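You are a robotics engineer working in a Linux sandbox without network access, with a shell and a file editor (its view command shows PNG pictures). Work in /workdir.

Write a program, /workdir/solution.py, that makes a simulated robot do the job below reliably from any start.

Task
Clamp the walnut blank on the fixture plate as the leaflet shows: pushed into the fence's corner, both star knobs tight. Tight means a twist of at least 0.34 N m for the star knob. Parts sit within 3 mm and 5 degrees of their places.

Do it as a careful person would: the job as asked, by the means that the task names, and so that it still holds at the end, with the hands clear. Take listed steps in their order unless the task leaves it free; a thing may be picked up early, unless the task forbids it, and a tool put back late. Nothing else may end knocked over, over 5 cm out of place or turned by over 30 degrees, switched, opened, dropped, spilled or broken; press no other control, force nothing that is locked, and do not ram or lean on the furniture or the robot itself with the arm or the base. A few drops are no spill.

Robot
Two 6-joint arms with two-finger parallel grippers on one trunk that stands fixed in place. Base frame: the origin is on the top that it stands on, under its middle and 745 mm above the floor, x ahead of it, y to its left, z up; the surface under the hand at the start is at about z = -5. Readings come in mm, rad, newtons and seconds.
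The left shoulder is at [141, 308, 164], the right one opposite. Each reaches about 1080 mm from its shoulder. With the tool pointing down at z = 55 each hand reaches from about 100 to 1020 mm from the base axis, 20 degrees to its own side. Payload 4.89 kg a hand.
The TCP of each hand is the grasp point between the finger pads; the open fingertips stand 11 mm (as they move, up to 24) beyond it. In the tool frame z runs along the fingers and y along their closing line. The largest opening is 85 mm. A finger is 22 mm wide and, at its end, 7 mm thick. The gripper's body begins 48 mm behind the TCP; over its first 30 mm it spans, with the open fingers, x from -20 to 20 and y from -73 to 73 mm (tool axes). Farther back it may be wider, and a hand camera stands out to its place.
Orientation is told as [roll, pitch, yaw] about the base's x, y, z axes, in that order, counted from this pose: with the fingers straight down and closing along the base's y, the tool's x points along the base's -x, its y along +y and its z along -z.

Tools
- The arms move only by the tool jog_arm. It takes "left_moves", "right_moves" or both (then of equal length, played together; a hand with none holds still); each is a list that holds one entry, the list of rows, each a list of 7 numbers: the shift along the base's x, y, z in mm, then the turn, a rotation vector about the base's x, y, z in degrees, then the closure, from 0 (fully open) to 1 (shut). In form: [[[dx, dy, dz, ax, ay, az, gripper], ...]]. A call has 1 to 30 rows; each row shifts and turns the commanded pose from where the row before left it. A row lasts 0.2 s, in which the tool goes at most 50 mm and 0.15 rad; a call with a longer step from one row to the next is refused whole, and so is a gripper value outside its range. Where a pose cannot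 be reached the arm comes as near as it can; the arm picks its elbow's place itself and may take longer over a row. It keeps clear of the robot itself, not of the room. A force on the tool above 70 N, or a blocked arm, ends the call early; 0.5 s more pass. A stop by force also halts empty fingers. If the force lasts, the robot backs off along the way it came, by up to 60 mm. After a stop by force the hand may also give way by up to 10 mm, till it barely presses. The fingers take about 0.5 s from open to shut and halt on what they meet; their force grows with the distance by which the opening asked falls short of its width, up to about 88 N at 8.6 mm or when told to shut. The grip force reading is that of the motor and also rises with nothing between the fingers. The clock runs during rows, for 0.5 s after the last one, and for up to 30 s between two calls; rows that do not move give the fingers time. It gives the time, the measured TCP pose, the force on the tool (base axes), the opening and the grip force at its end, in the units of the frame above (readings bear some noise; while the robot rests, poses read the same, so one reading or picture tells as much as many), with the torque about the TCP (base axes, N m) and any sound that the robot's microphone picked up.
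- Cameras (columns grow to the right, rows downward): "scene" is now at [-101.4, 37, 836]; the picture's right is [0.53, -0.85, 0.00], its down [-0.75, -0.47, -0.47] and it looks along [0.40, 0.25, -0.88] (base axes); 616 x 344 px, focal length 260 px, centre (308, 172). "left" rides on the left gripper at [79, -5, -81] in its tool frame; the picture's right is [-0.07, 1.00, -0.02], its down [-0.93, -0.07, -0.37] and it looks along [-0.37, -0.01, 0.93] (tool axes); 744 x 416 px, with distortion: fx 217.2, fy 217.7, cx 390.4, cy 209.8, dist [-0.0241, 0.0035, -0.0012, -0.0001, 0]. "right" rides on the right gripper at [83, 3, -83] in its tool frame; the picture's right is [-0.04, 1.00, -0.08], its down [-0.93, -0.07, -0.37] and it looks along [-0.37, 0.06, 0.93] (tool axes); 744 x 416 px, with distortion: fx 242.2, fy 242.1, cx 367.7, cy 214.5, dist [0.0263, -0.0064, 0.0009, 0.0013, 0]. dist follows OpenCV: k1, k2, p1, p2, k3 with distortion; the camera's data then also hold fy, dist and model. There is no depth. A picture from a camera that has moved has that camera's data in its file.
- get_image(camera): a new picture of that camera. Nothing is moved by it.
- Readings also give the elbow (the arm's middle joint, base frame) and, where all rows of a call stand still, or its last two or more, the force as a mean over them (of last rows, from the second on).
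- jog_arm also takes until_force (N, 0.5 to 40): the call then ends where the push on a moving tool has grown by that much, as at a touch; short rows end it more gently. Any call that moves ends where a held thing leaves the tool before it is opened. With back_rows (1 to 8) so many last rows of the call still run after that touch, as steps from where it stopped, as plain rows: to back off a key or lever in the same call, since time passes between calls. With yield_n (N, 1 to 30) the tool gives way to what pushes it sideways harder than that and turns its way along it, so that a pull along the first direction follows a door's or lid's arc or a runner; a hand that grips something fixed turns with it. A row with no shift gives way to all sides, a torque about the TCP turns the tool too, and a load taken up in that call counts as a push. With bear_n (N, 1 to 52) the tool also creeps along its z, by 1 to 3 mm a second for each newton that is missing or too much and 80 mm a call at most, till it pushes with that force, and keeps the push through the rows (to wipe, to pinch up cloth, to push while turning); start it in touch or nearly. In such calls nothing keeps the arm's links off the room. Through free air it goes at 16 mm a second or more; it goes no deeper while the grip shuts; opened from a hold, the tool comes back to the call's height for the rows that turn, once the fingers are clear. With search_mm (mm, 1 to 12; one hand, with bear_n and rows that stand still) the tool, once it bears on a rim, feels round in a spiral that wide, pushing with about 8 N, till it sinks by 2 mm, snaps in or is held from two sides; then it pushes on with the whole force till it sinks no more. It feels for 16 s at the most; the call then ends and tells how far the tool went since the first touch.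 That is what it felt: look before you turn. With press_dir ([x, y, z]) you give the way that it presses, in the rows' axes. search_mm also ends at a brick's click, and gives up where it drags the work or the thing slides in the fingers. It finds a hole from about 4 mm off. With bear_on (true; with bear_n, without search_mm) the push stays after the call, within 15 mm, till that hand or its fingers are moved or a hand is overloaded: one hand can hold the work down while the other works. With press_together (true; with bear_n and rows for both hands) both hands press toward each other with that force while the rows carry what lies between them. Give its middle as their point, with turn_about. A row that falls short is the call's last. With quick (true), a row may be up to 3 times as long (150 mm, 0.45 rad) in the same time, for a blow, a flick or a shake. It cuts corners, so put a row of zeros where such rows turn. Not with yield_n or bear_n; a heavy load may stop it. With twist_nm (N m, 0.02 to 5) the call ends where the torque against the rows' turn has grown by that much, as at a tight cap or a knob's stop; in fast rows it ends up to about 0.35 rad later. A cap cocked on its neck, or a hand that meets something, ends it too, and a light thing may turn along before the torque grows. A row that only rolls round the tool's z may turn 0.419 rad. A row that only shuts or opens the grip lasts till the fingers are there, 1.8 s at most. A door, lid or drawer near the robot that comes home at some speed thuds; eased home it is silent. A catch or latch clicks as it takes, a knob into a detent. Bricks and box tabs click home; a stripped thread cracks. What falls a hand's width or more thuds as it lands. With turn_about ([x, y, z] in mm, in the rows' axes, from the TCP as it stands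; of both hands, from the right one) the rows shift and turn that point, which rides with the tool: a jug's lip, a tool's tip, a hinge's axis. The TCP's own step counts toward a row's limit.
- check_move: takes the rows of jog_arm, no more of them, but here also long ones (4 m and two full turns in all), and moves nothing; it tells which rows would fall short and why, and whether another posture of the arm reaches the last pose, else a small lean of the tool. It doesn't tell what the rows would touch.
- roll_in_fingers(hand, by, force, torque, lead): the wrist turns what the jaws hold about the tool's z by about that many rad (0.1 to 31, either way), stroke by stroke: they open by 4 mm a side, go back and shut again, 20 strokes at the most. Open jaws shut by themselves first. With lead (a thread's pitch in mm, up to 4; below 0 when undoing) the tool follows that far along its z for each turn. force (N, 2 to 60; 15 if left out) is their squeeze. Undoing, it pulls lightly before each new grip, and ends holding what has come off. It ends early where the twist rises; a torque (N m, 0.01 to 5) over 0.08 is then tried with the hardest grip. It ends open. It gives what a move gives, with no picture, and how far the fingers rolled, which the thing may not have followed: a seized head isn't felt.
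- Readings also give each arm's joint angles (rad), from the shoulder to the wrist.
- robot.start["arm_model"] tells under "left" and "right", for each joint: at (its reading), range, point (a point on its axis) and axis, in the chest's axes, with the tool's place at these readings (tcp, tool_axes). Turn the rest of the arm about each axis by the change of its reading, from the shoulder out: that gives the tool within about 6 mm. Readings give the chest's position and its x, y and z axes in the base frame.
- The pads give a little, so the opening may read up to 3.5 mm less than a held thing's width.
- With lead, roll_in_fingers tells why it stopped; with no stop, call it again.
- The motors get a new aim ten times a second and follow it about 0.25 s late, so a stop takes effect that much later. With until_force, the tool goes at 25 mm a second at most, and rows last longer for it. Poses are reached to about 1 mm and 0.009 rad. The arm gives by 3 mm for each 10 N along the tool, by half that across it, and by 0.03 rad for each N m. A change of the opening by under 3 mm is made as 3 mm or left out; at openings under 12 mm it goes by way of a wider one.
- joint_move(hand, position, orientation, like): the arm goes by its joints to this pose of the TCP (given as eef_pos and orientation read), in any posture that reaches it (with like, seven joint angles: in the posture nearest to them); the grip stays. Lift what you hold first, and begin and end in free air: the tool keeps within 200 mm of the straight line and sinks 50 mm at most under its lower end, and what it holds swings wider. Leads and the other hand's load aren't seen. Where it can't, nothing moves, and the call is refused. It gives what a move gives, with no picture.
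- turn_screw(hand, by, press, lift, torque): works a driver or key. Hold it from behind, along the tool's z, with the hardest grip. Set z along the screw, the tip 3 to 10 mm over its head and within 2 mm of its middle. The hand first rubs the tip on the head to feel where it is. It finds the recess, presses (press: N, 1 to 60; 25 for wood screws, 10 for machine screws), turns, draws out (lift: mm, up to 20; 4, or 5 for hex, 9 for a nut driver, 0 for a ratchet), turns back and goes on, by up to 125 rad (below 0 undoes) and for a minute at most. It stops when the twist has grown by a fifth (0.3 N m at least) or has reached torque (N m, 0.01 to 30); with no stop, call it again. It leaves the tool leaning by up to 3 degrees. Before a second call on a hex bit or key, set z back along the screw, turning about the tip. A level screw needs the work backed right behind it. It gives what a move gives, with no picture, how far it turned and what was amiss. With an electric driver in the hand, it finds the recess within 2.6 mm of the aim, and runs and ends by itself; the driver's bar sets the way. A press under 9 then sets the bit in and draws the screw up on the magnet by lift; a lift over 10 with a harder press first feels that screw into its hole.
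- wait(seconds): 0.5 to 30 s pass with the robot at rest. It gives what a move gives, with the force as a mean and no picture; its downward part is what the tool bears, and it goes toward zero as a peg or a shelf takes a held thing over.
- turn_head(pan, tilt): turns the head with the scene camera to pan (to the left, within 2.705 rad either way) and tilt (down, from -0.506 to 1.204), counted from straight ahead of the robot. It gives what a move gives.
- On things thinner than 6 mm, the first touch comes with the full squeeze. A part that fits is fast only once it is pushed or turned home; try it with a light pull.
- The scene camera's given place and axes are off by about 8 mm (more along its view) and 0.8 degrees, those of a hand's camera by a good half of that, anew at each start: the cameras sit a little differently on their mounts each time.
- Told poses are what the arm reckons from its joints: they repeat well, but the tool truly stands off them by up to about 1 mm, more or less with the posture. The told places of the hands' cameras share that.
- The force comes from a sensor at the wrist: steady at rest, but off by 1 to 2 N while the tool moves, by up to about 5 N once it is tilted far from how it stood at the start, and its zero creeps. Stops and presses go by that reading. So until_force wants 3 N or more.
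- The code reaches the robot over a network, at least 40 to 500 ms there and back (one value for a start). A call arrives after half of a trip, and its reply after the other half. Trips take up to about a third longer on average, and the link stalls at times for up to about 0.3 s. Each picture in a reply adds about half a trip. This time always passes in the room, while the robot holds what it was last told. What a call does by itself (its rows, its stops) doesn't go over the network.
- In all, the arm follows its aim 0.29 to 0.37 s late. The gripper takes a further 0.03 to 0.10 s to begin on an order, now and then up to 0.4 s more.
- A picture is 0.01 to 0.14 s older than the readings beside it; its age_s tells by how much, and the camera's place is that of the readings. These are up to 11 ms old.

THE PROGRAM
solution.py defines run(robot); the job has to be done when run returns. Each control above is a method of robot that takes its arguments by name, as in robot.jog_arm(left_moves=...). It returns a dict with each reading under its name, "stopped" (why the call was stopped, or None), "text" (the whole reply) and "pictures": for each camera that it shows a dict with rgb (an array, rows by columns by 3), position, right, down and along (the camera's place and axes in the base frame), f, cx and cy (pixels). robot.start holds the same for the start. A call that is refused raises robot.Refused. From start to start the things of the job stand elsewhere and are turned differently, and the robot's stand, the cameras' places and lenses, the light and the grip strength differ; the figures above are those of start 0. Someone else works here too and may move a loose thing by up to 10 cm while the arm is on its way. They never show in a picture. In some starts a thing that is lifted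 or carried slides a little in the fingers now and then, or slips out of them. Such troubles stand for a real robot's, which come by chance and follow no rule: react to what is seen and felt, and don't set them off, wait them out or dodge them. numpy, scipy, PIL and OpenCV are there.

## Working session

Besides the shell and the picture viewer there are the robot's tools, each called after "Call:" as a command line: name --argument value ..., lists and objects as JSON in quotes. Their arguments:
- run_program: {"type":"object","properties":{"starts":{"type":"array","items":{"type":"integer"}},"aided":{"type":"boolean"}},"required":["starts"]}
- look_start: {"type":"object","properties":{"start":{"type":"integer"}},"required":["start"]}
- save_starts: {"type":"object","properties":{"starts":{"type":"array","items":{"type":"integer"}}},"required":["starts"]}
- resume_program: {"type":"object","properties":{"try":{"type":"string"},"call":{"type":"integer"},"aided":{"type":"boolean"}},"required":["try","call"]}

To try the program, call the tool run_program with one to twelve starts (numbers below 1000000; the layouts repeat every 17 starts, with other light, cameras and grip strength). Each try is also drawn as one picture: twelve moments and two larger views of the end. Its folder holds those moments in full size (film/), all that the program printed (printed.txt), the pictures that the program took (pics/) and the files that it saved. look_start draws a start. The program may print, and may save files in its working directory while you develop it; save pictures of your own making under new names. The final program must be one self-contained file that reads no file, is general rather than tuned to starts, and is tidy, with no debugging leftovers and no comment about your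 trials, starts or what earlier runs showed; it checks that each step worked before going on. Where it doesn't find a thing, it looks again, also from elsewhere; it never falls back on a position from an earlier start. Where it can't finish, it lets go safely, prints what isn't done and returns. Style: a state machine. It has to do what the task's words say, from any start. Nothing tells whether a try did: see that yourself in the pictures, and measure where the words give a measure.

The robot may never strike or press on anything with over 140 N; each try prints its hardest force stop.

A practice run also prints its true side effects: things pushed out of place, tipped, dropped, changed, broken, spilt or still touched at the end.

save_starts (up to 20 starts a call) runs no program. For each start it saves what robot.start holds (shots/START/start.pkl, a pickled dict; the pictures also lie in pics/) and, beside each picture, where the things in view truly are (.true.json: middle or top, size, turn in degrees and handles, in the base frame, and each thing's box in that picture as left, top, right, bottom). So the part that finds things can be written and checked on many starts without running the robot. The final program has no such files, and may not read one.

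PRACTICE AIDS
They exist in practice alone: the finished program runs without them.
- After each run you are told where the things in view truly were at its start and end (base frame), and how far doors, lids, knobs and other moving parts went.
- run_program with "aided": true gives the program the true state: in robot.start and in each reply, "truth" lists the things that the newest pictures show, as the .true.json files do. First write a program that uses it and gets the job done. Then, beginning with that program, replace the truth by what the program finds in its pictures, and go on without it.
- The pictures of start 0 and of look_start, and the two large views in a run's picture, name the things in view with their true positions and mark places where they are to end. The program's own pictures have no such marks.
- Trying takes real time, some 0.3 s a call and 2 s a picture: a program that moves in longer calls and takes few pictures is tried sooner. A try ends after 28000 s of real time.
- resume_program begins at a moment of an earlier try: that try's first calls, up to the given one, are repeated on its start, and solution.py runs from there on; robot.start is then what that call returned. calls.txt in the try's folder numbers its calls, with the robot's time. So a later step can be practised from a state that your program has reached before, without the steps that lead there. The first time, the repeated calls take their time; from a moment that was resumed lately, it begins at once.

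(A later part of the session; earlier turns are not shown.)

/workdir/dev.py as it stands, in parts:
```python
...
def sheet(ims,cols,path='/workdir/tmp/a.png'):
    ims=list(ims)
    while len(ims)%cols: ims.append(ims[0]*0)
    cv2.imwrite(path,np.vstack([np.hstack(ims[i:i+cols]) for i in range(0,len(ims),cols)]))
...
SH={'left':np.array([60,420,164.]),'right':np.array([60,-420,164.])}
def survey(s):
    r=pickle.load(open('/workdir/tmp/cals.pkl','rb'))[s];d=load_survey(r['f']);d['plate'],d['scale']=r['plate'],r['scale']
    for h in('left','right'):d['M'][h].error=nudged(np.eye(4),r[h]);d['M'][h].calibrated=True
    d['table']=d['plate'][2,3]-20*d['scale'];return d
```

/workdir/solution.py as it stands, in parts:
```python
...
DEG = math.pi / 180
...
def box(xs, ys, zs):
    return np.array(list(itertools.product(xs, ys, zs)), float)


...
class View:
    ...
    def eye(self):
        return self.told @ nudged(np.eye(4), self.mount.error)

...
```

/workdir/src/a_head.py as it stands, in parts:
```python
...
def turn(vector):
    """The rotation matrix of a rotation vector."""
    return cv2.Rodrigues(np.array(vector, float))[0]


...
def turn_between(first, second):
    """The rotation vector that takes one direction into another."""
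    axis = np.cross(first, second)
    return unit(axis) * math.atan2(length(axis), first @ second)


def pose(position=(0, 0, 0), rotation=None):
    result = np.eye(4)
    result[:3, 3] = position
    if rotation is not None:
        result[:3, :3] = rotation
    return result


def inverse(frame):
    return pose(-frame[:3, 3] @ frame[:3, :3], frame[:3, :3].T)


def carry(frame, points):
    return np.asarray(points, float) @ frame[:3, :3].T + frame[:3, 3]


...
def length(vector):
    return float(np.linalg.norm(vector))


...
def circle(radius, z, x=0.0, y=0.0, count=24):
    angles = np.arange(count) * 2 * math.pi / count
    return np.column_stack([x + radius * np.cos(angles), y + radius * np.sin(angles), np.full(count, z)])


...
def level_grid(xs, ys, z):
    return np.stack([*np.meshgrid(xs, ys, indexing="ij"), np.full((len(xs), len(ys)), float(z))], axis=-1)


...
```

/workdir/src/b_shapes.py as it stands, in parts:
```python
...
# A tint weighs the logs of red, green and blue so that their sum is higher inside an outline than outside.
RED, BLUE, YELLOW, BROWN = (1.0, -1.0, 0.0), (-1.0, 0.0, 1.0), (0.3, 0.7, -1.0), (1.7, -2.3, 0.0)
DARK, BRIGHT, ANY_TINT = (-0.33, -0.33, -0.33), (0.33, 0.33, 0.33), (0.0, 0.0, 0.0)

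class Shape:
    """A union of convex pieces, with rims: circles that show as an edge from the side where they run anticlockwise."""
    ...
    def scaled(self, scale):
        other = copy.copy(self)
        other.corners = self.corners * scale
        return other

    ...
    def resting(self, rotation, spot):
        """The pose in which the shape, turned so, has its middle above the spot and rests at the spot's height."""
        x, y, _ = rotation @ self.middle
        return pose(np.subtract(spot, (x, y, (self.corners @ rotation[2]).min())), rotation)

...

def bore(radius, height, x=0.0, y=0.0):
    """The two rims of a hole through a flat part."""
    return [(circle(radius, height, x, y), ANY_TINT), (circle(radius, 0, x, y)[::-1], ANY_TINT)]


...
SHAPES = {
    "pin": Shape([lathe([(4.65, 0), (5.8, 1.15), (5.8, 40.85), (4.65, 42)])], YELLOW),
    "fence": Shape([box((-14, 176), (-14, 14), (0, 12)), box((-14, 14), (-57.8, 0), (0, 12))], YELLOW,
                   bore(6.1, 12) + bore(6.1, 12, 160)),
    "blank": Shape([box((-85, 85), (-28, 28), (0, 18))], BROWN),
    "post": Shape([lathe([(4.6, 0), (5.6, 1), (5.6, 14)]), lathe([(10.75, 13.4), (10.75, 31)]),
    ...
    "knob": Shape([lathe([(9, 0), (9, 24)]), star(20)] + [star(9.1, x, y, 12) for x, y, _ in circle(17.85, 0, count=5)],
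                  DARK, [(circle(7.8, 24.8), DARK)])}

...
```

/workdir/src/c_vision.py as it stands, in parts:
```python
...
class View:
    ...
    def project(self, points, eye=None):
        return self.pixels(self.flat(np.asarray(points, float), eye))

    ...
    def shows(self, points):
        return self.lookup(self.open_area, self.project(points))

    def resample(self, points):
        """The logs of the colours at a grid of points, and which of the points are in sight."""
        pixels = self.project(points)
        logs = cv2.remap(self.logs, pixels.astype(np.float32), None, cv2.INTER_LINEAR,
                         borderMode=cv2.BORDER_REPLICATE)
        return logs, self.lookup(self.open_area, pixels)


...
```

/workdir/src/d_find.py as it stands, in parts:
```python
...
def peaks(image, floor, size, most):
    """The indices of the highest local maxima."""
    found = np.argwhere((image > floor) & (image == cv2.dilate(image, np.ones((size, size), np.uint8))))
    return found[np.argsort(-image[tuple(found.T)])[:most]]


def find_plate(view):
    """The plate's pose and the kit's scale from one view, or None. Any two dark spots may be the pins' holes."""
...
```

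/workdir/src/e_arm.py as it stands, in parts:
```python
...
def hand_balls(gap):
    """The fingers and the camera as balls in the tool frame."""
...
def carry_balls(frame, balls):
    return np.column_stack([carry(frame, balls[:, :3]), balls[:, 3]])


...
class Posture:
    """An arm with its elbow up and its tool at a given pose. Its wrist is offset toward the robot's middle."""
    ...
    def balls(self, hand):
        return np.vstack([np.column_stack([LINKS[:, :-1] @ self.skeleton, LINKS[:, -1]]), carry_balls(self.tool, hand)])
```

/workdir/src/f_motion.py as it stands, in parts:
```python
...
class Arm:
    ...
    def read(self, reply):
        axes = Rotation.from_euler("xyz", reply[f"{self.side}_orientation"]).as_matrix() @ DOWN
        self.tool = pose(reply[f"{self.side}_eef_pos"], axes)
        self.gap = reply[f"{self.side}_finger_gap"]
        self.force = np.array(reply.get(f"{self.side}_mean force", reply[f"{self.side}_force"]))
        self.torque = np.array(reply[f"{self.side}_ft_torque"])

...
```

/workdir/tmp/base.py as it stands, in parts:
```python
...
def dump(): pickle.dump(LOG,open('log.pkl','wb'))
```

View /workdir/tmp/a.png

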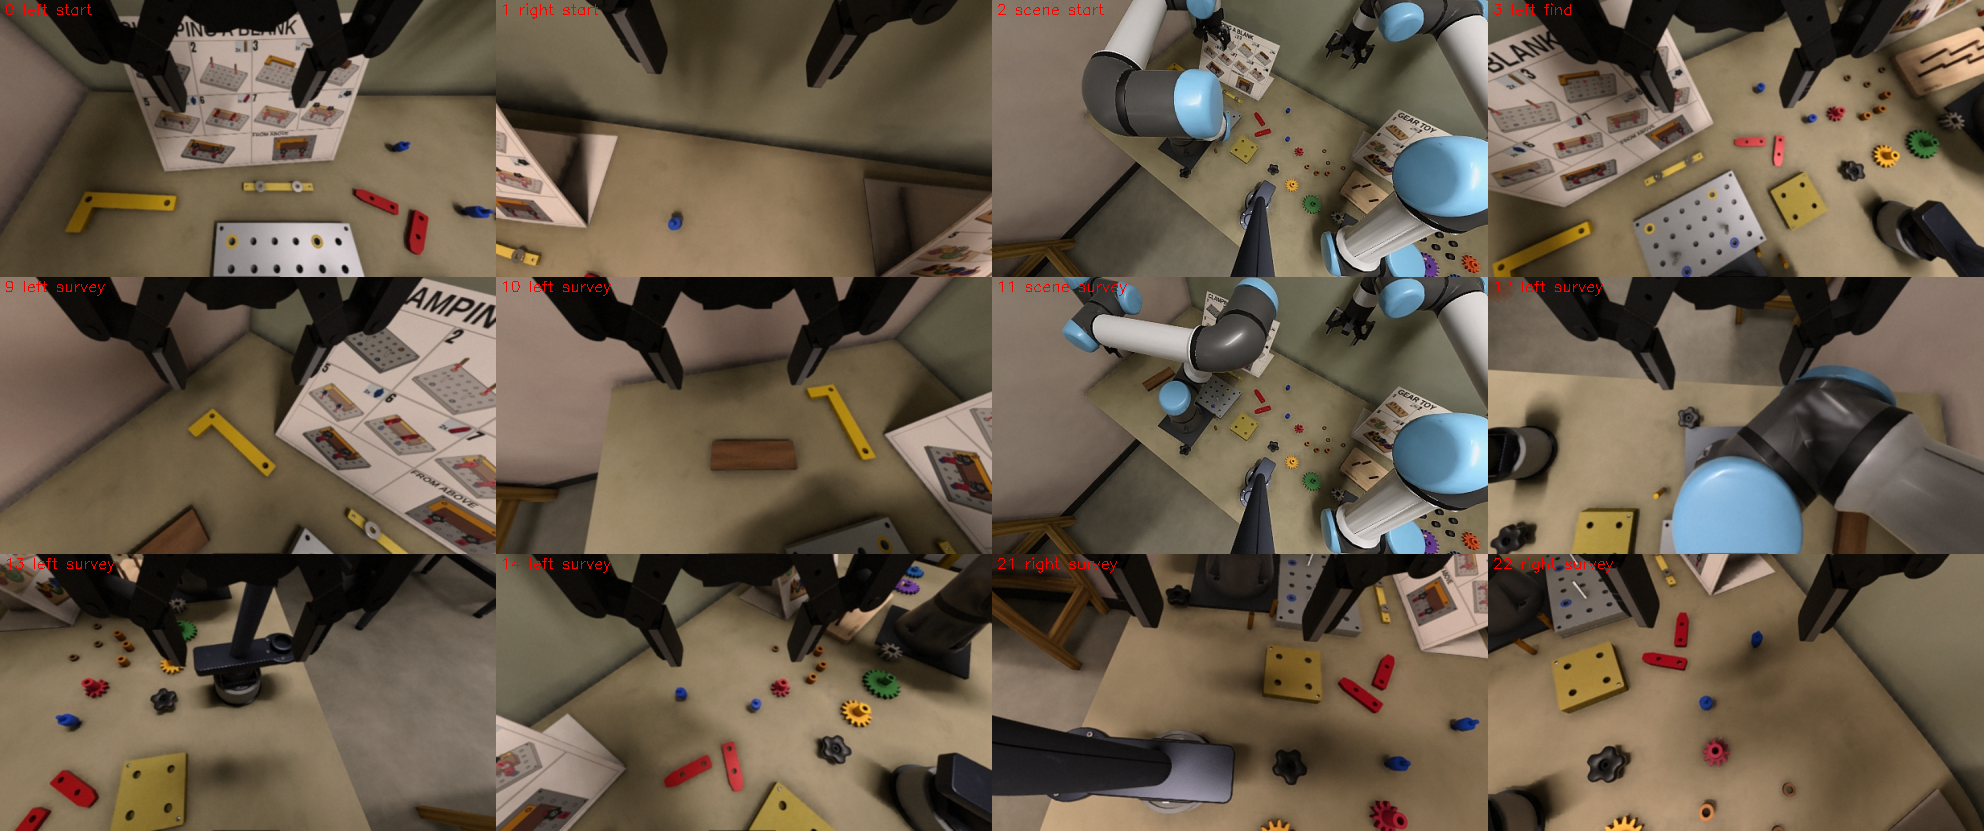

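```bash
cd /workdir && cat > tmp/map.py <<'E'
from dev import *
import json
ims=[];ALL={}
for s in range(17):
    d=survey(s);P=inverse(d['plate']);k=.42
    im=np.full((360,480,3),235,np.uint8)
    px=lambda p:(int((540-p[1])*k),int((450-p[0])*k))
    cv2.rectangle(im,px((435,520)),px((-380,-700)),(150,150,150),1)
    cv2.rectangle(im,px((85,122)),px((-85,-122)),(90,90,90),1)
    for c,r in(((60,420,0),76),((60,-420,0),76),((0,0,0),46)):cv2.circle(im,px(carry(P,c)),int(r*k),(60,60,60),-1)
    n={}
    for t in d['T']:
        nm=t['name'].split()[-1];n[nm]=n.get(nm,0)+1
        col={'pin':(0,170,220),'fence':(0,200,200),'blank':(30,70,130),'post':(255,0,0),'arm':(0,0,255),'washer':(120,120,120),'knob':(0,0,0),'leaflet':(200,0,200)}.get(nm,(120,200,120))
        F=P@pose(t['centre'],turn(Z*t.get('yaw',t.get('turn',0))*DEG)) if not isinstance(t.get('turn'),list) else None
        a,b=t['size'][0]/2,t['size'][1]/2
        cv2.polylines(im,[np.array([px(p) for p in carry(F,[(a,b,0),(-a,b,0),(-a,-b,0),(a,-b,0)])])],True,col,2)
    cv2.putText(im,str(s),(4,20),0,.7,(0,0,255),2);ims.append(im)
    print(s,{k:n.get(k,0) for k in SHAPES},round(d['scale'],3),d['plate'][:3,3].round())
    ALL[s]=dict(T=d['T'],plate=d['plate'],scale=d['scale'])
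print(d['T'][0]);pickle.dump(ALL,open('tmp/layouts.pkl','wb'))
sheet(ims,4)
E
./py tmp/map.py
```

```text
0 {'pin': 2, 'fence': 1, 'blank': 1, 'post': 2, 'arm': 2, 'washer': 2, 'knob': 2} 0.924 [366. 407.  13.]
1 {'pin': 2, 'fence': 1, 'blank': 1, 'post': 2, 'arm': 2, 'washer': 2, 'knob': 2} 0.975 [386. 479.  19.]
2 {'pin': 2, 'fence': 1, 'blank': 1, 'post': 2, 'arm': 2, 'washer': 2, 'knob': 2} 0.929 [334. 443.   8.]
3 {'pin': 2, 'fence': 1, 'blank': 1, 'post': 2, 'arm': 2, 'washer': 2, 'knob': 2} 0.937 [353. 516.  17.]
4 {'pin': 2, 'fence': 1, 'blank': 1, 'post': 2, 'arm': 2, 'washer': 2, 'knob': 2} 0.93 [313. 240.  10.]
5 {'pin': 2, 'fence': 1, 'blank': 1, 'post': 2, 'arm': 2, 'washer': 2, 'knob': 2} 0.959 [380. 488.   9.]
6 {'pin': 2, 'fence': 1, 'blank': 1, 'post': 2, 'arm': 2, 'washer': 2, 'knob': 2} 0.937 [355. 375.  17.]
7 {'pin': 2, 'fence': 1, 'blank': 1, 'post': 2, 'arm': 2, 'washer': 2, 'knob': 2} 0.944 [311.  63.  10.]
8 {'pin': 2, 'fence': 1, 'blank': 1, 'post': 2, 'arm': 2, 'washer': 2, 'knob': 2} 0.956 [344.  49.  12.]
9 {'pin': 2, 'fence': 1, 'blank': 1, 'post': 2, 'arm': 2, 'washer': 2, 'knob': 2} 0.957 [236. 407.  12.]
10 {'pin': 2, 'fence': 1, 'blank': 1, 'post': 2, 'arm': 2, 'washer': 2, 'knob': 2} 0.955 [314.  44.  16.]
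11 {'pin': 2, 'fence': 1, 'blank': 1, 'post': 2, 'arm': 2, 'washer': 2, 'knob': 2} 0.928 [342.  96.  16.]
12 {'pin': 2, 'fence': 1, 'blank': 1, 'post': 2, 'arm': 2, 'washer': 2, 'knob': 2} 0.947 [373. 437.  14.]
13 {'pin': 2, 'fence': 1, 'blank': 1, 'post': 2, 'arm': 2, 'washer': 2, 'knob': 2} 0.962 [328. 195.  13.]
14 {'pin': 2, 'fence': 1, 'blank': 1, 'post': 2, 'arm': 2, 'washer': 2, 'knob': 2} 0.969 [395. 384.  14.]
15 {'pin': 2, 'fence': 1, 'blank': 1, 'post': 2, 'arm': 2, 'washer': 2, 'knob': 2} 0.964 [181. 199.  10.]
16 {'pin': 2, 'fence': 1, 'blank': 1, 'post': 2, 'arm': 2, 'washer': 2, 'knob': 2} 0.928 [328. 363.  13.]
{'name': 'corner fence', 'centre': [387.0, 644.0, 0.0], 'size': [176.0, 67.0, 11.0], 'yaw': -113.0, 'tilt': 0, 'foot_top_z': [-6.0, 5.0]}
```

View /workdir/tmp/a.png

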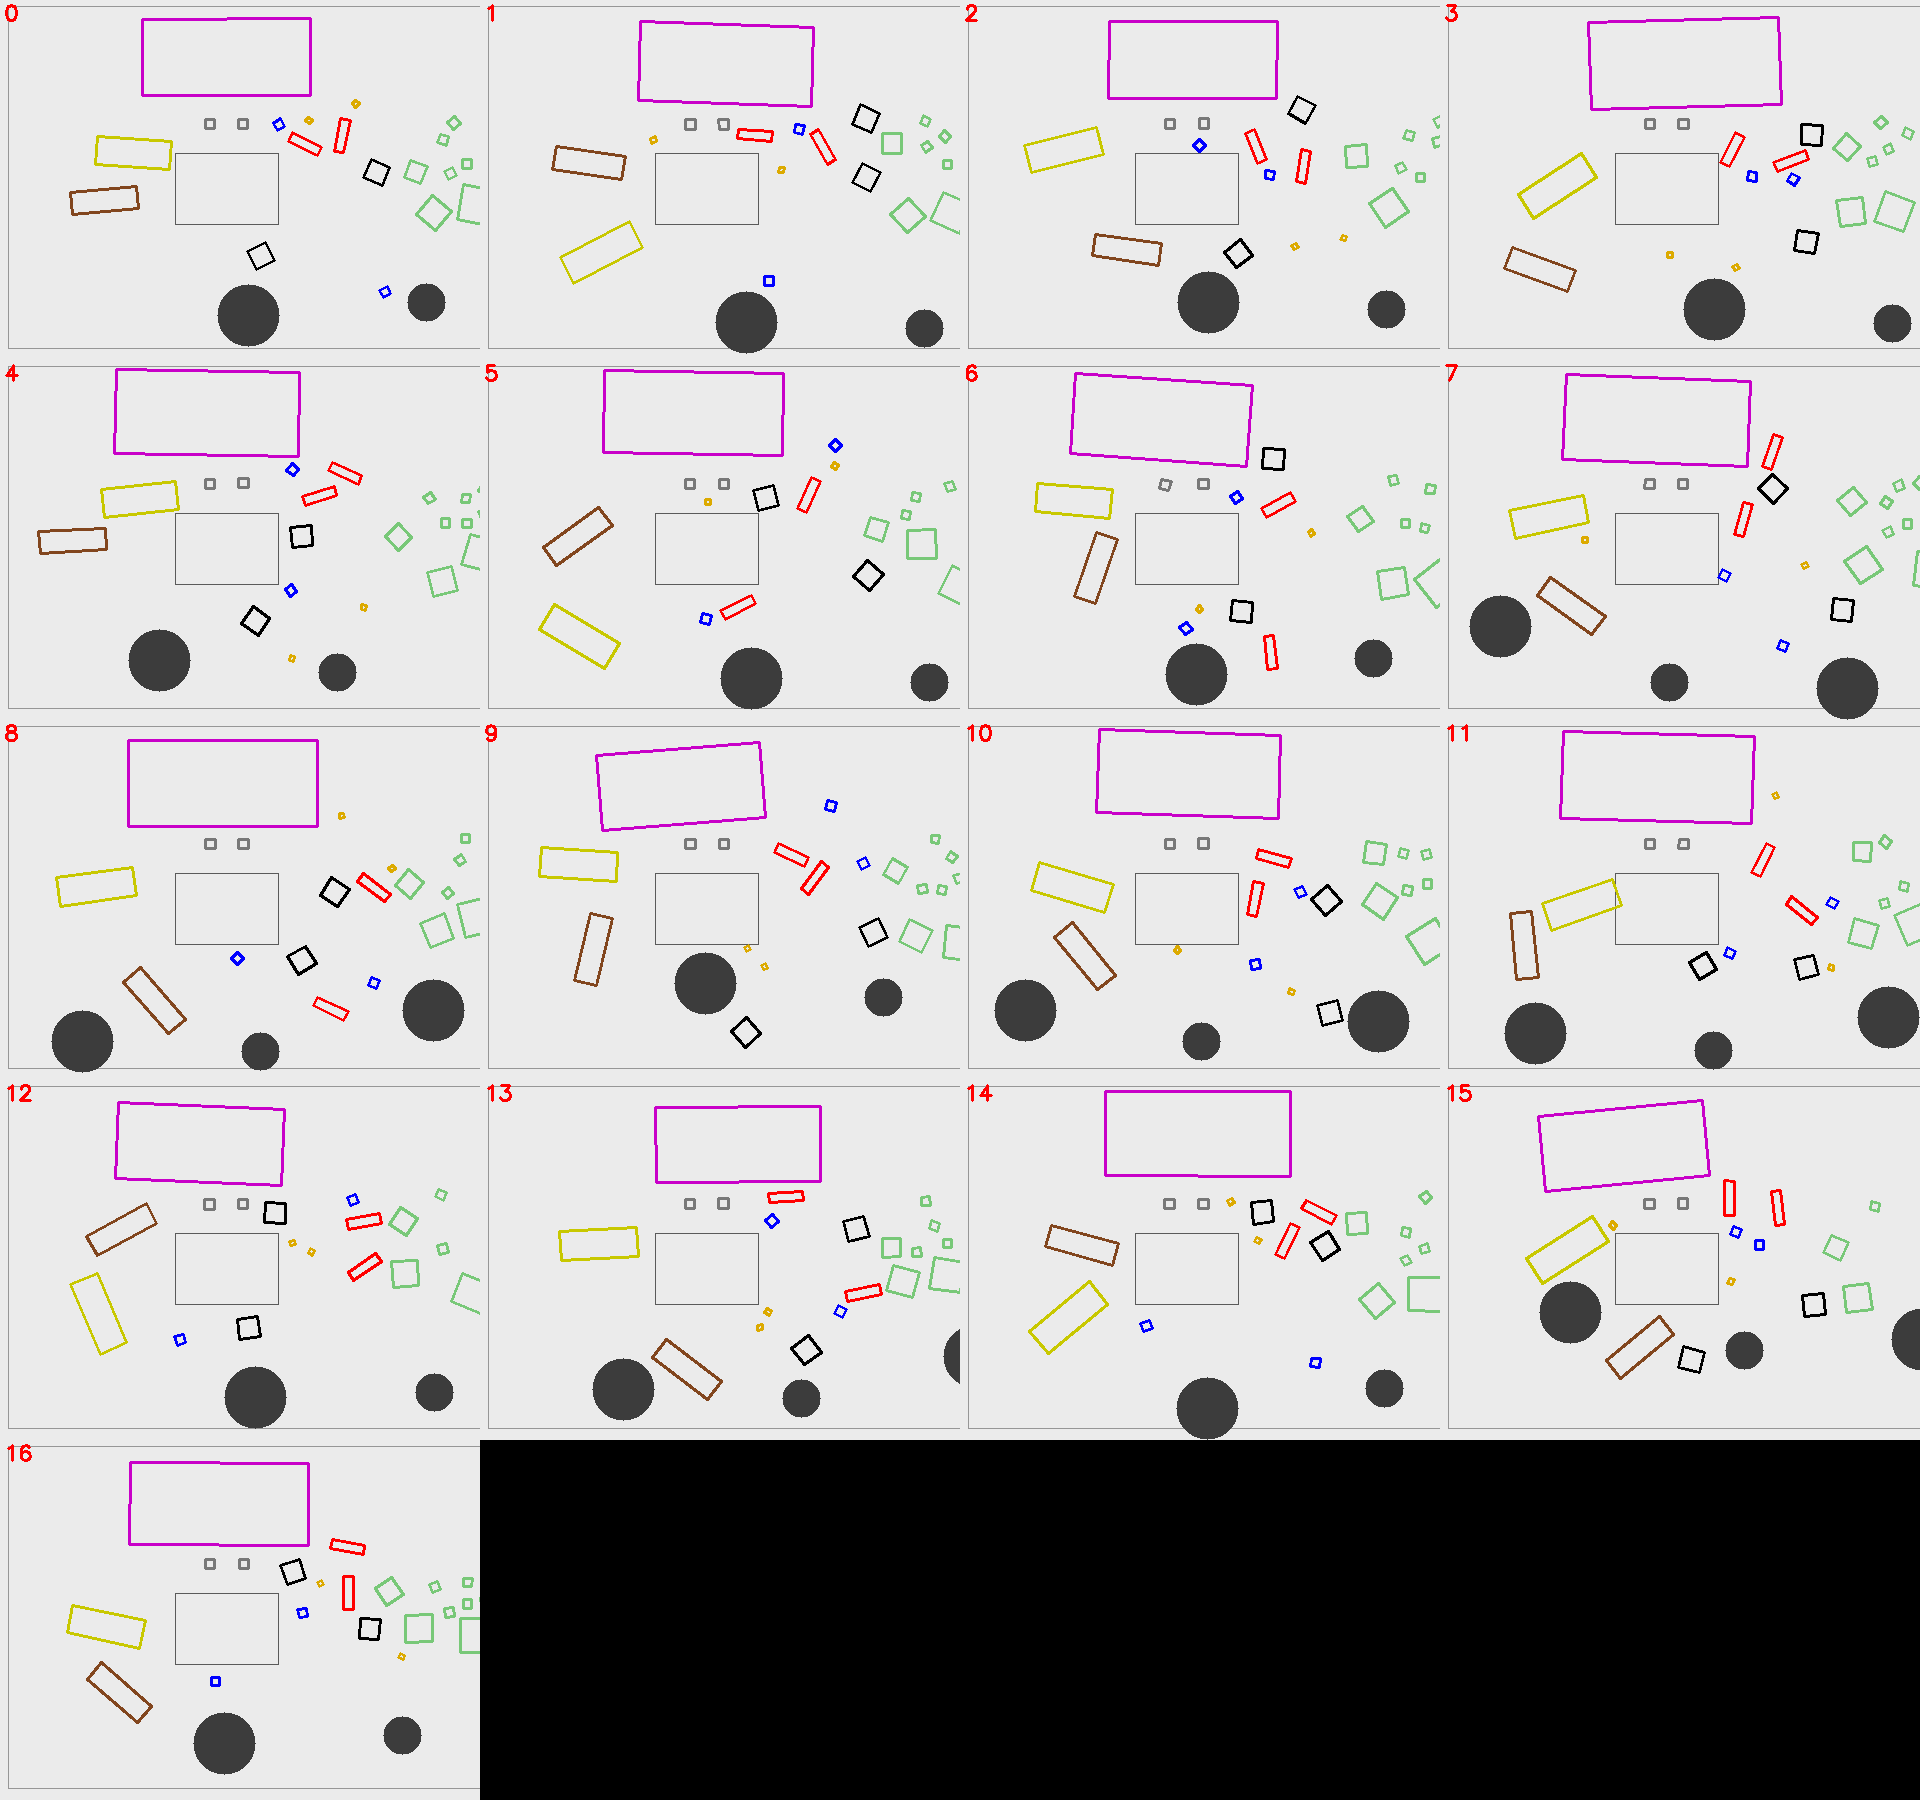

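```bash
cd /workdir
cat > tmp/t.py <<'E'
from dev import *
for s in range(17):
    d=survey(s);P=inverse(d['plate']);V=d['V']
    out=[]
    for v,h in zip(V[:2],('left','right')):
        po=Posture(SH[h],v.tool);b=carry_balls(P,po.balls(hand_balls(85)))
        out+=[h,carry(P,v.tool[:3,3]).round(),round(po.pan/DEG),(b[:,:2]+b[:,3:]).max(0).round()]
    print(s,*out,[int(find_plate(v) is not None) for v in V[:3]],[(t['name'][:4],carry(P,t['centre']).round()[:2],t['size'][1]) for t in d['T'] if 'leaflet' in t['name'] and 'fix' not in t['name']])
print({t['name']:t['size'] for s in pickle.load(open('tmp/layouts.pkl','rb')).values() for t in s['T']})
E
./py tmp/t.py
```

```text
0 left [ 82. 176. 242.] 36 [126. 251.] right [ 168. -294.  280.] 39 [ 259. -220.] [1, 1, 0] []
1 left [-115.  285.  335.] 74 [-70. 360.] right [  49. -436.  287.] 41 [ 128. -361.] [1, 1, 0] []
2 left [213. 160. 267.] 32 [257. 252.] right [ 168. -341.  257.] 39 [ 240. -266.] [0, 0, 0] []
3 left [-26. 381. 271.] 73 [ 18. 456.] right [ 139. -418.  254.] 40 [ 205. -343.] [1, 0, 0] []
4 left [129. 187. 347.] 19 [172. 319.] right [  91. -221.  331.] 39 [ 156. -145.] [0, 1, 1] []
5 left [ -6.   4. 345.] 38 [38. 79.] right [ 142. -409.  248.] 38 [ 213. -334.] [1, 0, 0] []
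6 left [-283.  374.  264.] 95 [-60. 448.] right [ 302. -605.  264.] 1 [ 346. -531.] [1, 0, 1] [('gear', array([ 313., -820.]), 193.0)]
7 left [215. 172. 280.] -2 [260. 472.] right [ 202. -357.  303.] 4 [ 247. -214.] [0, 0, 1] []
8 left [130. 290. 286.] 5 [174. 453.] right [ 256. -218.  343.] 10 [ 300. -143.] [0, 0, 1] []
9 left [170.  82. 260.] 31 [214. 184.] right [ 350. -381.  297.] 28 [ 393. -306.] [0, 0, 0] []
10 left [256. 202. 290.] -4 [300. 459.] right [ 233. -286.  323.] 6 [ 277. -211.] [0, 0, 1] []
11 left [227. 148. 244.] -6 [271. 388.] right [ 203. -260.  325.] 13 [ 247. -184.] [0, 1, 1] []
12 left [ 46.  80. 248.] 34 [ 90. 156.] right [  75. -373.  284.] 42 [ 169. -299.] [1, 1, 0] []
13 left [195. 362. 342.] 29 [239. 467.] right [ 157. -128.  264.] 37 [219. -53.] [0, 0, 1] []
14 left [-45. 134. 272.] 41 [ -2. 207.] right [  71. -313.  298.] 43 [ 180. -239.] [1, 1, 0] []
15 left [339. 362. 264.] 38 [383. 467.] right [ 279. -206.  274.] 33 [ 323. -131.] [0, 0, 0] []
16 left [109. 177. 272.] 32 [154. 256.] right [ 293. -293.  293.] 30 [ 353. -219.] [0, 0, 0] []
{'corner fence': [176.0, 67.0, 11.0], 'walnut blank': [158.0, 52.0, 17.0], 'locating pin': [11.0, 11.0, 39.0], 'heel post': [20.0, 20.0, 41.0], 'clamp arm': [22.0, 78.0, 9.0], 'thick washer': [22.0, 22.0, 5.0], 'star knob': [47.0, 48.0, 23.0], 'fixture leaflet': [426.0, 195.0, 269.0], 'red gear': [50.0, 48.0, 32.0], 'short spacer': [21.0, 21.0, 8.0], 'tall spacer': [21.0, 21.0, 21.0], 'yellow gear': [65.0, 64.0, 32.0], 'green gear': [81.0, 81.0, 32.0], 'gear toy leaflet': [421.0, 193.0, 266.0]}
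```

```bash
cd /workdir && cat > tmp/t.py <<'E'
from dev import *
ims=[]
for s in (0,1,7,15):
    d=survey(s);P=d['plate']
    for c,z in(((-50,-233),23),((155,0),8)):
        g=carry(P,(*c,0));g[2]=d['table']+z
        V=[v for v in d['V'] if v.tool is not None and v.shows(g+box((-60,60),(-70,70),(0,))).all()]
        v=min(V,key=lambda v:length(v.eye[:3,3]-g))
        G=carry(P,level_grid(c[0]+np.arange(90,-90,-.4),c[1]+np.arange(90,-90,-.4),0));G[...,2]=g[2]
        im=cv2.remap(v.raw[:,:,::-1].copy(),v.project(G).astype(np.float32),None,cv2.INTER_CUBIC)
        for t in range(-80,81,20):
            cv2.line(im,(int(225+t/.4),0),(int(225+t/.4),8),(0,0,255));cv2.line(im,(0,int(225+t/.4)),(8,int(225+t/.4)),(0,0,255))
        ims.append(im)
sheet(ims,4)
E
./py tmp/t.py
```

```text
(no output)
```

View /workdir/tmp/a.png

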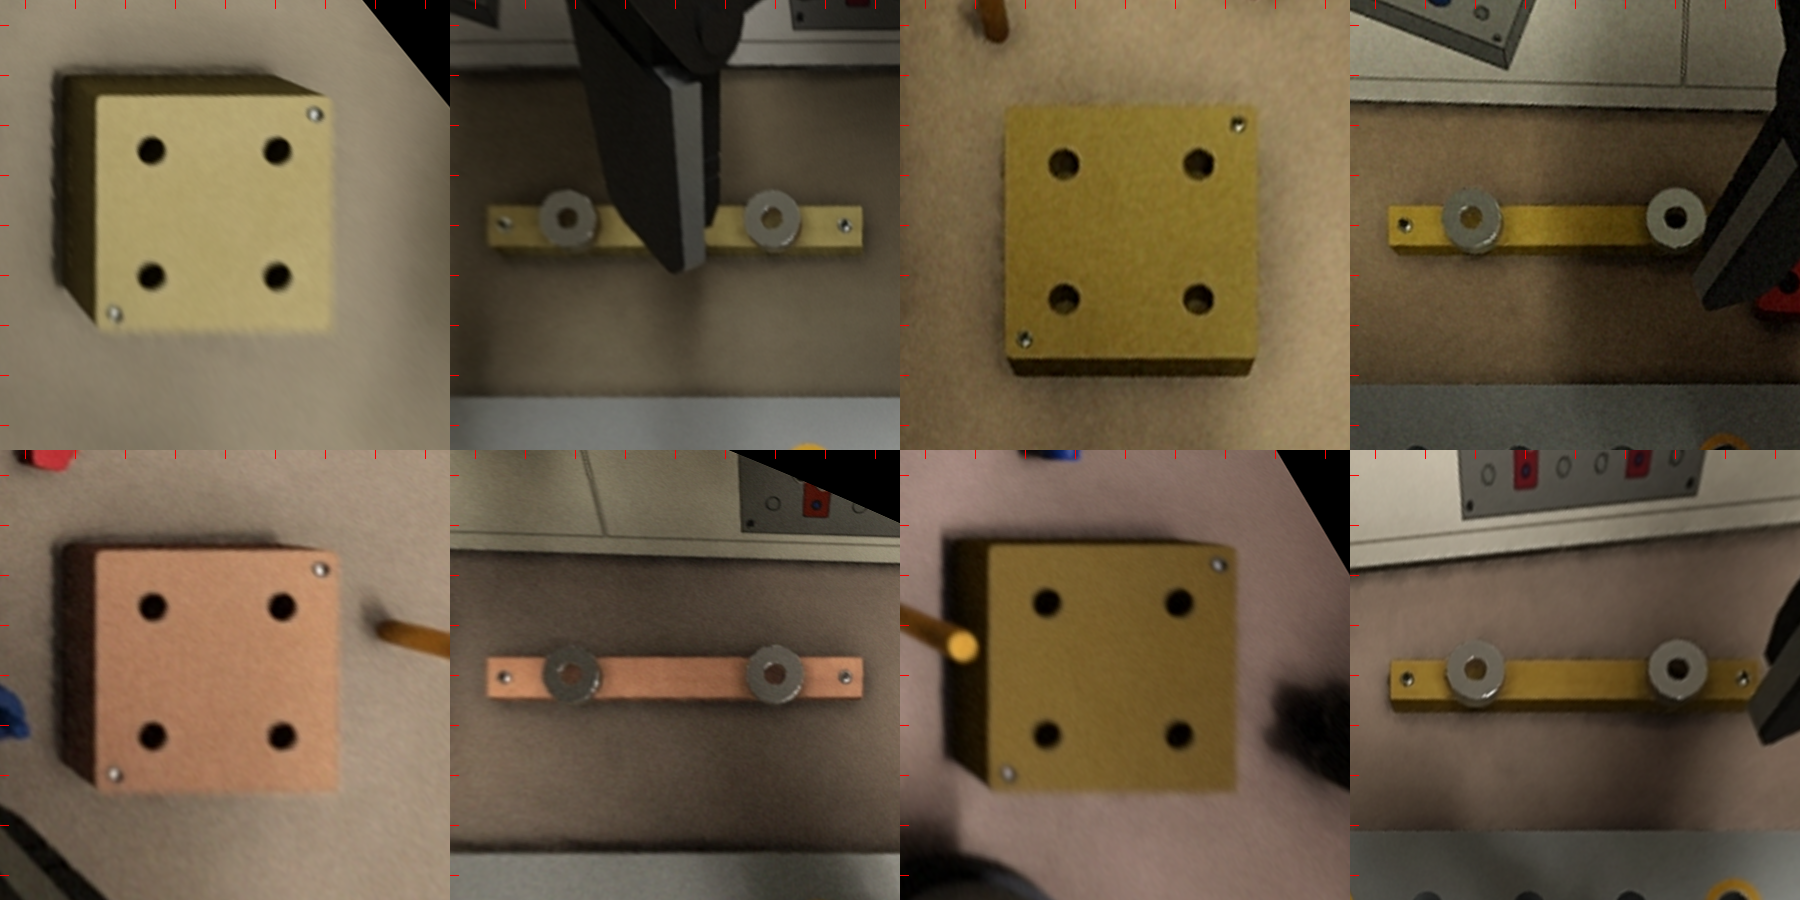

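```bash
cd /workdir && python3 - <<'E'
import re
p='src/b_shapes.py';s=open(p).read()
s=s.replace('''RED, BLUE, YELLOW, BROWN = (1.0, -1.0, 0.0), (-1.0, 0.0, 1.0), (0.3, 0.7, -1.0), (1.7, -2.3, 0.0)
DARK, BRIGHT, ANY_TINT = (-0.33, -0.33, -0.33), (0.33, 0.33, 0.33), (0.0, 0.0, 0.0)''',
'''RED, BLUE, YELLOW, BROWN = (1.0, -0.8, -0.4), (-0.7, -0.4, 1.1), (0.6, 0.5, -1.1), (1.1, -0.4, -0.75)
BLACK, DARK, BRIGHT, ANY_TINT = (-0.8, -0.45, 0.35), (-0.33, -0.33, -0.33), (0.33, 0.33, 0.33), (0.0, 0.0, 0.0)''')
s=s.replace('''                  DARK, [(circle(7.8, 24.8), DARK)])}''','''                  BLACK, [(circle(7.8, 24.8), DARK)])}''')
s=s.replace('''

def bore(''','''
RACK = Shape([box((-8, 8), (-75, 75), (0, 8))])
BLOCK = Shape([box((-51, 51), (-51, 51), (0, 24))])


def bore(''',1)
open(p,'w').write(s)
E
cat >> src/d_parts.py <<'E'

def edge_field(views, grid):
    """The views' edges on a grid of points, as vectors at twice an edge's angle. Near, steep views count most."""
    total, weights = np.zeros(grid.shape[:2], complex), 1e-12
    for view in views:
        logs, seen = view.resample(grid)
        along, across = np.gradient(logs, axis=(0, 1))
        edges = ((along + 1j * across) ** 2).sum(axis=2)
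        sight = view.eye[:3, 3] - grid
        weight = seen * (sight[..., 2] / (sight ** 2).sum(axis=2)) ** 2
        total += weight * edges / (np.abs(edges) + 0.06 ** 2)
        weights = weights + weight
    return np.dstack([total.real / weights, total.imag / weights]).astype(np.float32)


def outline_template(shape, rotation, cell):
    """The outline of a turned shape from above, in the form of an edge field."""
    corners = ((shape.corners - shape.middle) @ rotation.T)[:, :2] / cell
    half = np.ceil(np.abs(corners).max(axis=0)).astype(int) + 3
    cover = np.zeros(4 * (2 * half + 1), np.float32)
    for piece in shape.pieces:
        cv2.fillConvexPoly(cover, cv2.convexHull(np.int32(4 * (corners[piece] + half) + 2)[:, ::-1].copy()), 1)
    along, across = np.gradient(cv2.resize(cover, None, fx=0.25, fy=0.25, interpolation=cv2.INTER_AREA))
    edges = (along + 1j * across) ** 2
    return np.dstack([edges.real, edges.imag]) / np.abs(edges).sum()


def outline_guesses(views, shape, area, rotations):
    """Rough poses of a shape that rests on the area, a grid of points, best first; rotations are in the grid's axes."""
    cell = length(area[1, 0] - area[0, 0])
    axes = turn(turn_between(X, area[1, 0] - area[0, 0]))
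    field = edge_field(views, area + 0.85 * np.ptp(shape.corners @ rotations[0][2]) * Z)
    merits = []
    for rotation in rotations:
        template = outline_template(shape, rotation, cell)
        padded = np.pad(field, [(size // 2, size // 2) for size in template.shape[:2]] + [(0, 0)])
        merits.append(cv2.matchTemplate(padded, template, cv2.TM_CCORR))
    best, which = np.max(merits, axis=0), np.argmax(merits, axis=0)
    return [(best[at], shape.resting(axes @ rotations[which[at]], area[at])) for at in map(tuple, peaks(best, 0.15, 9, 8))]

E
cat > tmp/t.py <<'E'
from dev import *
for s in range(17):
    d=survey(s);V=[v for v in d['V'] if v.hand=='left' and v.tag!='start'];P=d['plate']
    area=carry(P,level_grid(np.arange(-370,330,2.),np.arange(-560,510,2.),0));out=[];t0=time.time()
    for k,sh,yaws,h in(('knob',SHAPES['knob'],range(0,72,9),0),('blank',SHAPES['blank'],range(0,180,3),0),('washer',SHAPES['washer'],[0],8),('rack',RACK,[0],0),('block',BLOCK,[0],0)):
        if k!='rack':sh=sh.scaled(d['scale'])
        area[...,2]=d['table']+h
        G=outline_guesses(V,sh,area,[turn(Z*y*DEG) for y in yaws])
        T=[t['centre'] for t in d['T'] if t['name'].endswith(k)] or [carry(P,(155,0,-15) if k=='rack' else (-50,-233,-8))]
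        out.append(k+' '+' '.join('%s%.2f'%('*' if min(length(carry(f,sh.middle)-t) for t in T)<8 else '',m) for m,f in G[:len(T)+2]))
    print(s,'%.1f'%(time.time()-t0),' | '.join(out))
E
./py tmp/t.py
```

```text
0 3.0 knob *0.63 *0.52 0.34 0.33 | blank *0.72 0.50 0.47 | washer 0.74 0.73 0.72 0.71 | rack *0.71 0.56 0.55 | block *0.78 0.55 0.54
1 3.2 knob *0.72 *0.66 0.45 0.35 | blank *0.68 0.54 0.53 | washer 0.74 *0.74 *0.71 0.62 | rack *0.65 0.54 0.53 | block *0.78 0.52 0.48
2 2.9 knob *0.73 *0.56 0.29 0.27 | blank *0.70 0.52 0.50 | washer 0.77 0.71 0.66 0.65 | rack *0.71 0.54 0.54 | block *0.72 0.51 0.48
3 2.9 knob *0.69 *0.67 0.35 0.29 | blank *0.71 0.56 0.51 | washer *0.74 0.72 0.72 0.68 | rack *0.71 0.53 0.53 | block *0.74 0.52 0.48
4 3.0 knob *0.72 *0.59 0.36 0.26 | blank *0.75 0.52 0.48 | washer 0.71 0.68 0.66 0.66 | rack *0.65 0.55 0.54 | block *0.80 0.54 0.49
5 3.1 knob *0.66 *0.65 0.44 0.37 | blank *0.80 0.56 0.46 | washer 0.75 0.69 0.66 0.64 | rack *0.65 0.55 0.55 | block *0.60 0.50 0.48
6 3.0 knob *0.69 *0.65 0.38 0.33 | blank *0.73 0.55 0.52 | washer 0.76 0.72 0.69 0.67 | rack *0.68 0.53 0.53 | block *0.63 0.53 0.49
7 2.8 knob *0.66 *0.65 0.32 0.30 | blank *0.76 0.46 0.46 | washer 0.69 0.68 0.66 0.64 | rack *0.70 0.52 0.52 | block *0.86 0.57 0.52
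8 3.0 knob *0.66 *0.64 0.33 0.32 | blank *0.79 0.57 0.51 | washer 0.77 0.68 0.67 *0.66 | rack *0.61 0.52 0.51 | block *0.81 0.56 0.53
9 2.6 knob *0.72 *0.67 0.38 0.36 | blank *0.71 0.59 0.54 | washer 0.71 *0.71 0.68 0.63 | rack *0.68 0.56 0.54 | block *0.60 0.50 0.47
10 2.6 knob *0.65 *0.40 0.33 0.31 | blank *0.74 0.51 0.48 | washer 0.73 0.67 0.64 *0.63 | rack 0.54 0.51 0.51 | block *0.59 0.49 0.49
11 2.6 knob *0.66 *0.64 0.34 0.31 | blank *0.66 0.51 0.48 | washer 0.71 0.71 0.64 0.64 | rack *0.70 0.55 0.54 | block *0.81 0.54 0.54
12 2.6 knob *0.68 *0.60 0.30 0.28 | blank *0.69 0.58 0.53 | washer 0.68 0.66 0.65 0.64 | rack *0.66 0.52 0.50 | block *0.68 0.52 0.52
13 2.6 knob *0.74 *0.68 0.35 0.31 | blank *0.78 0.56 0.56 | washer 0.70 0.65 *0.64 *0.62 | rack *0.64 0.56 0.54 | block *0.68 0.52 0.51
14 2.6 knob *0.68 *0.62 0.34 0.30 | blank *0.76 0.56 0.55 | washer 0.71 0.71 0.67 0.66 | rack *0.66 0.55 0.55 | block *0.64 0.53 0.52
15 2.4 knob *0.73 *0.66 0.42 0.35 | blank *0.84 0.50 0.46 | washer 0.68 0.66 *0.66 0.65 | rack *0.55 0.41 0.40 | block *0.85 0.58 0.51
16 2.6 knob *0.68 *0.62 0.43 0.31 | blank *0.75 0.55 0.54 | washer 0.73 0.70 *0.64 0.63 | rack *0.71 0.55 0.54 | block *0.68 0.50 0.50
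```

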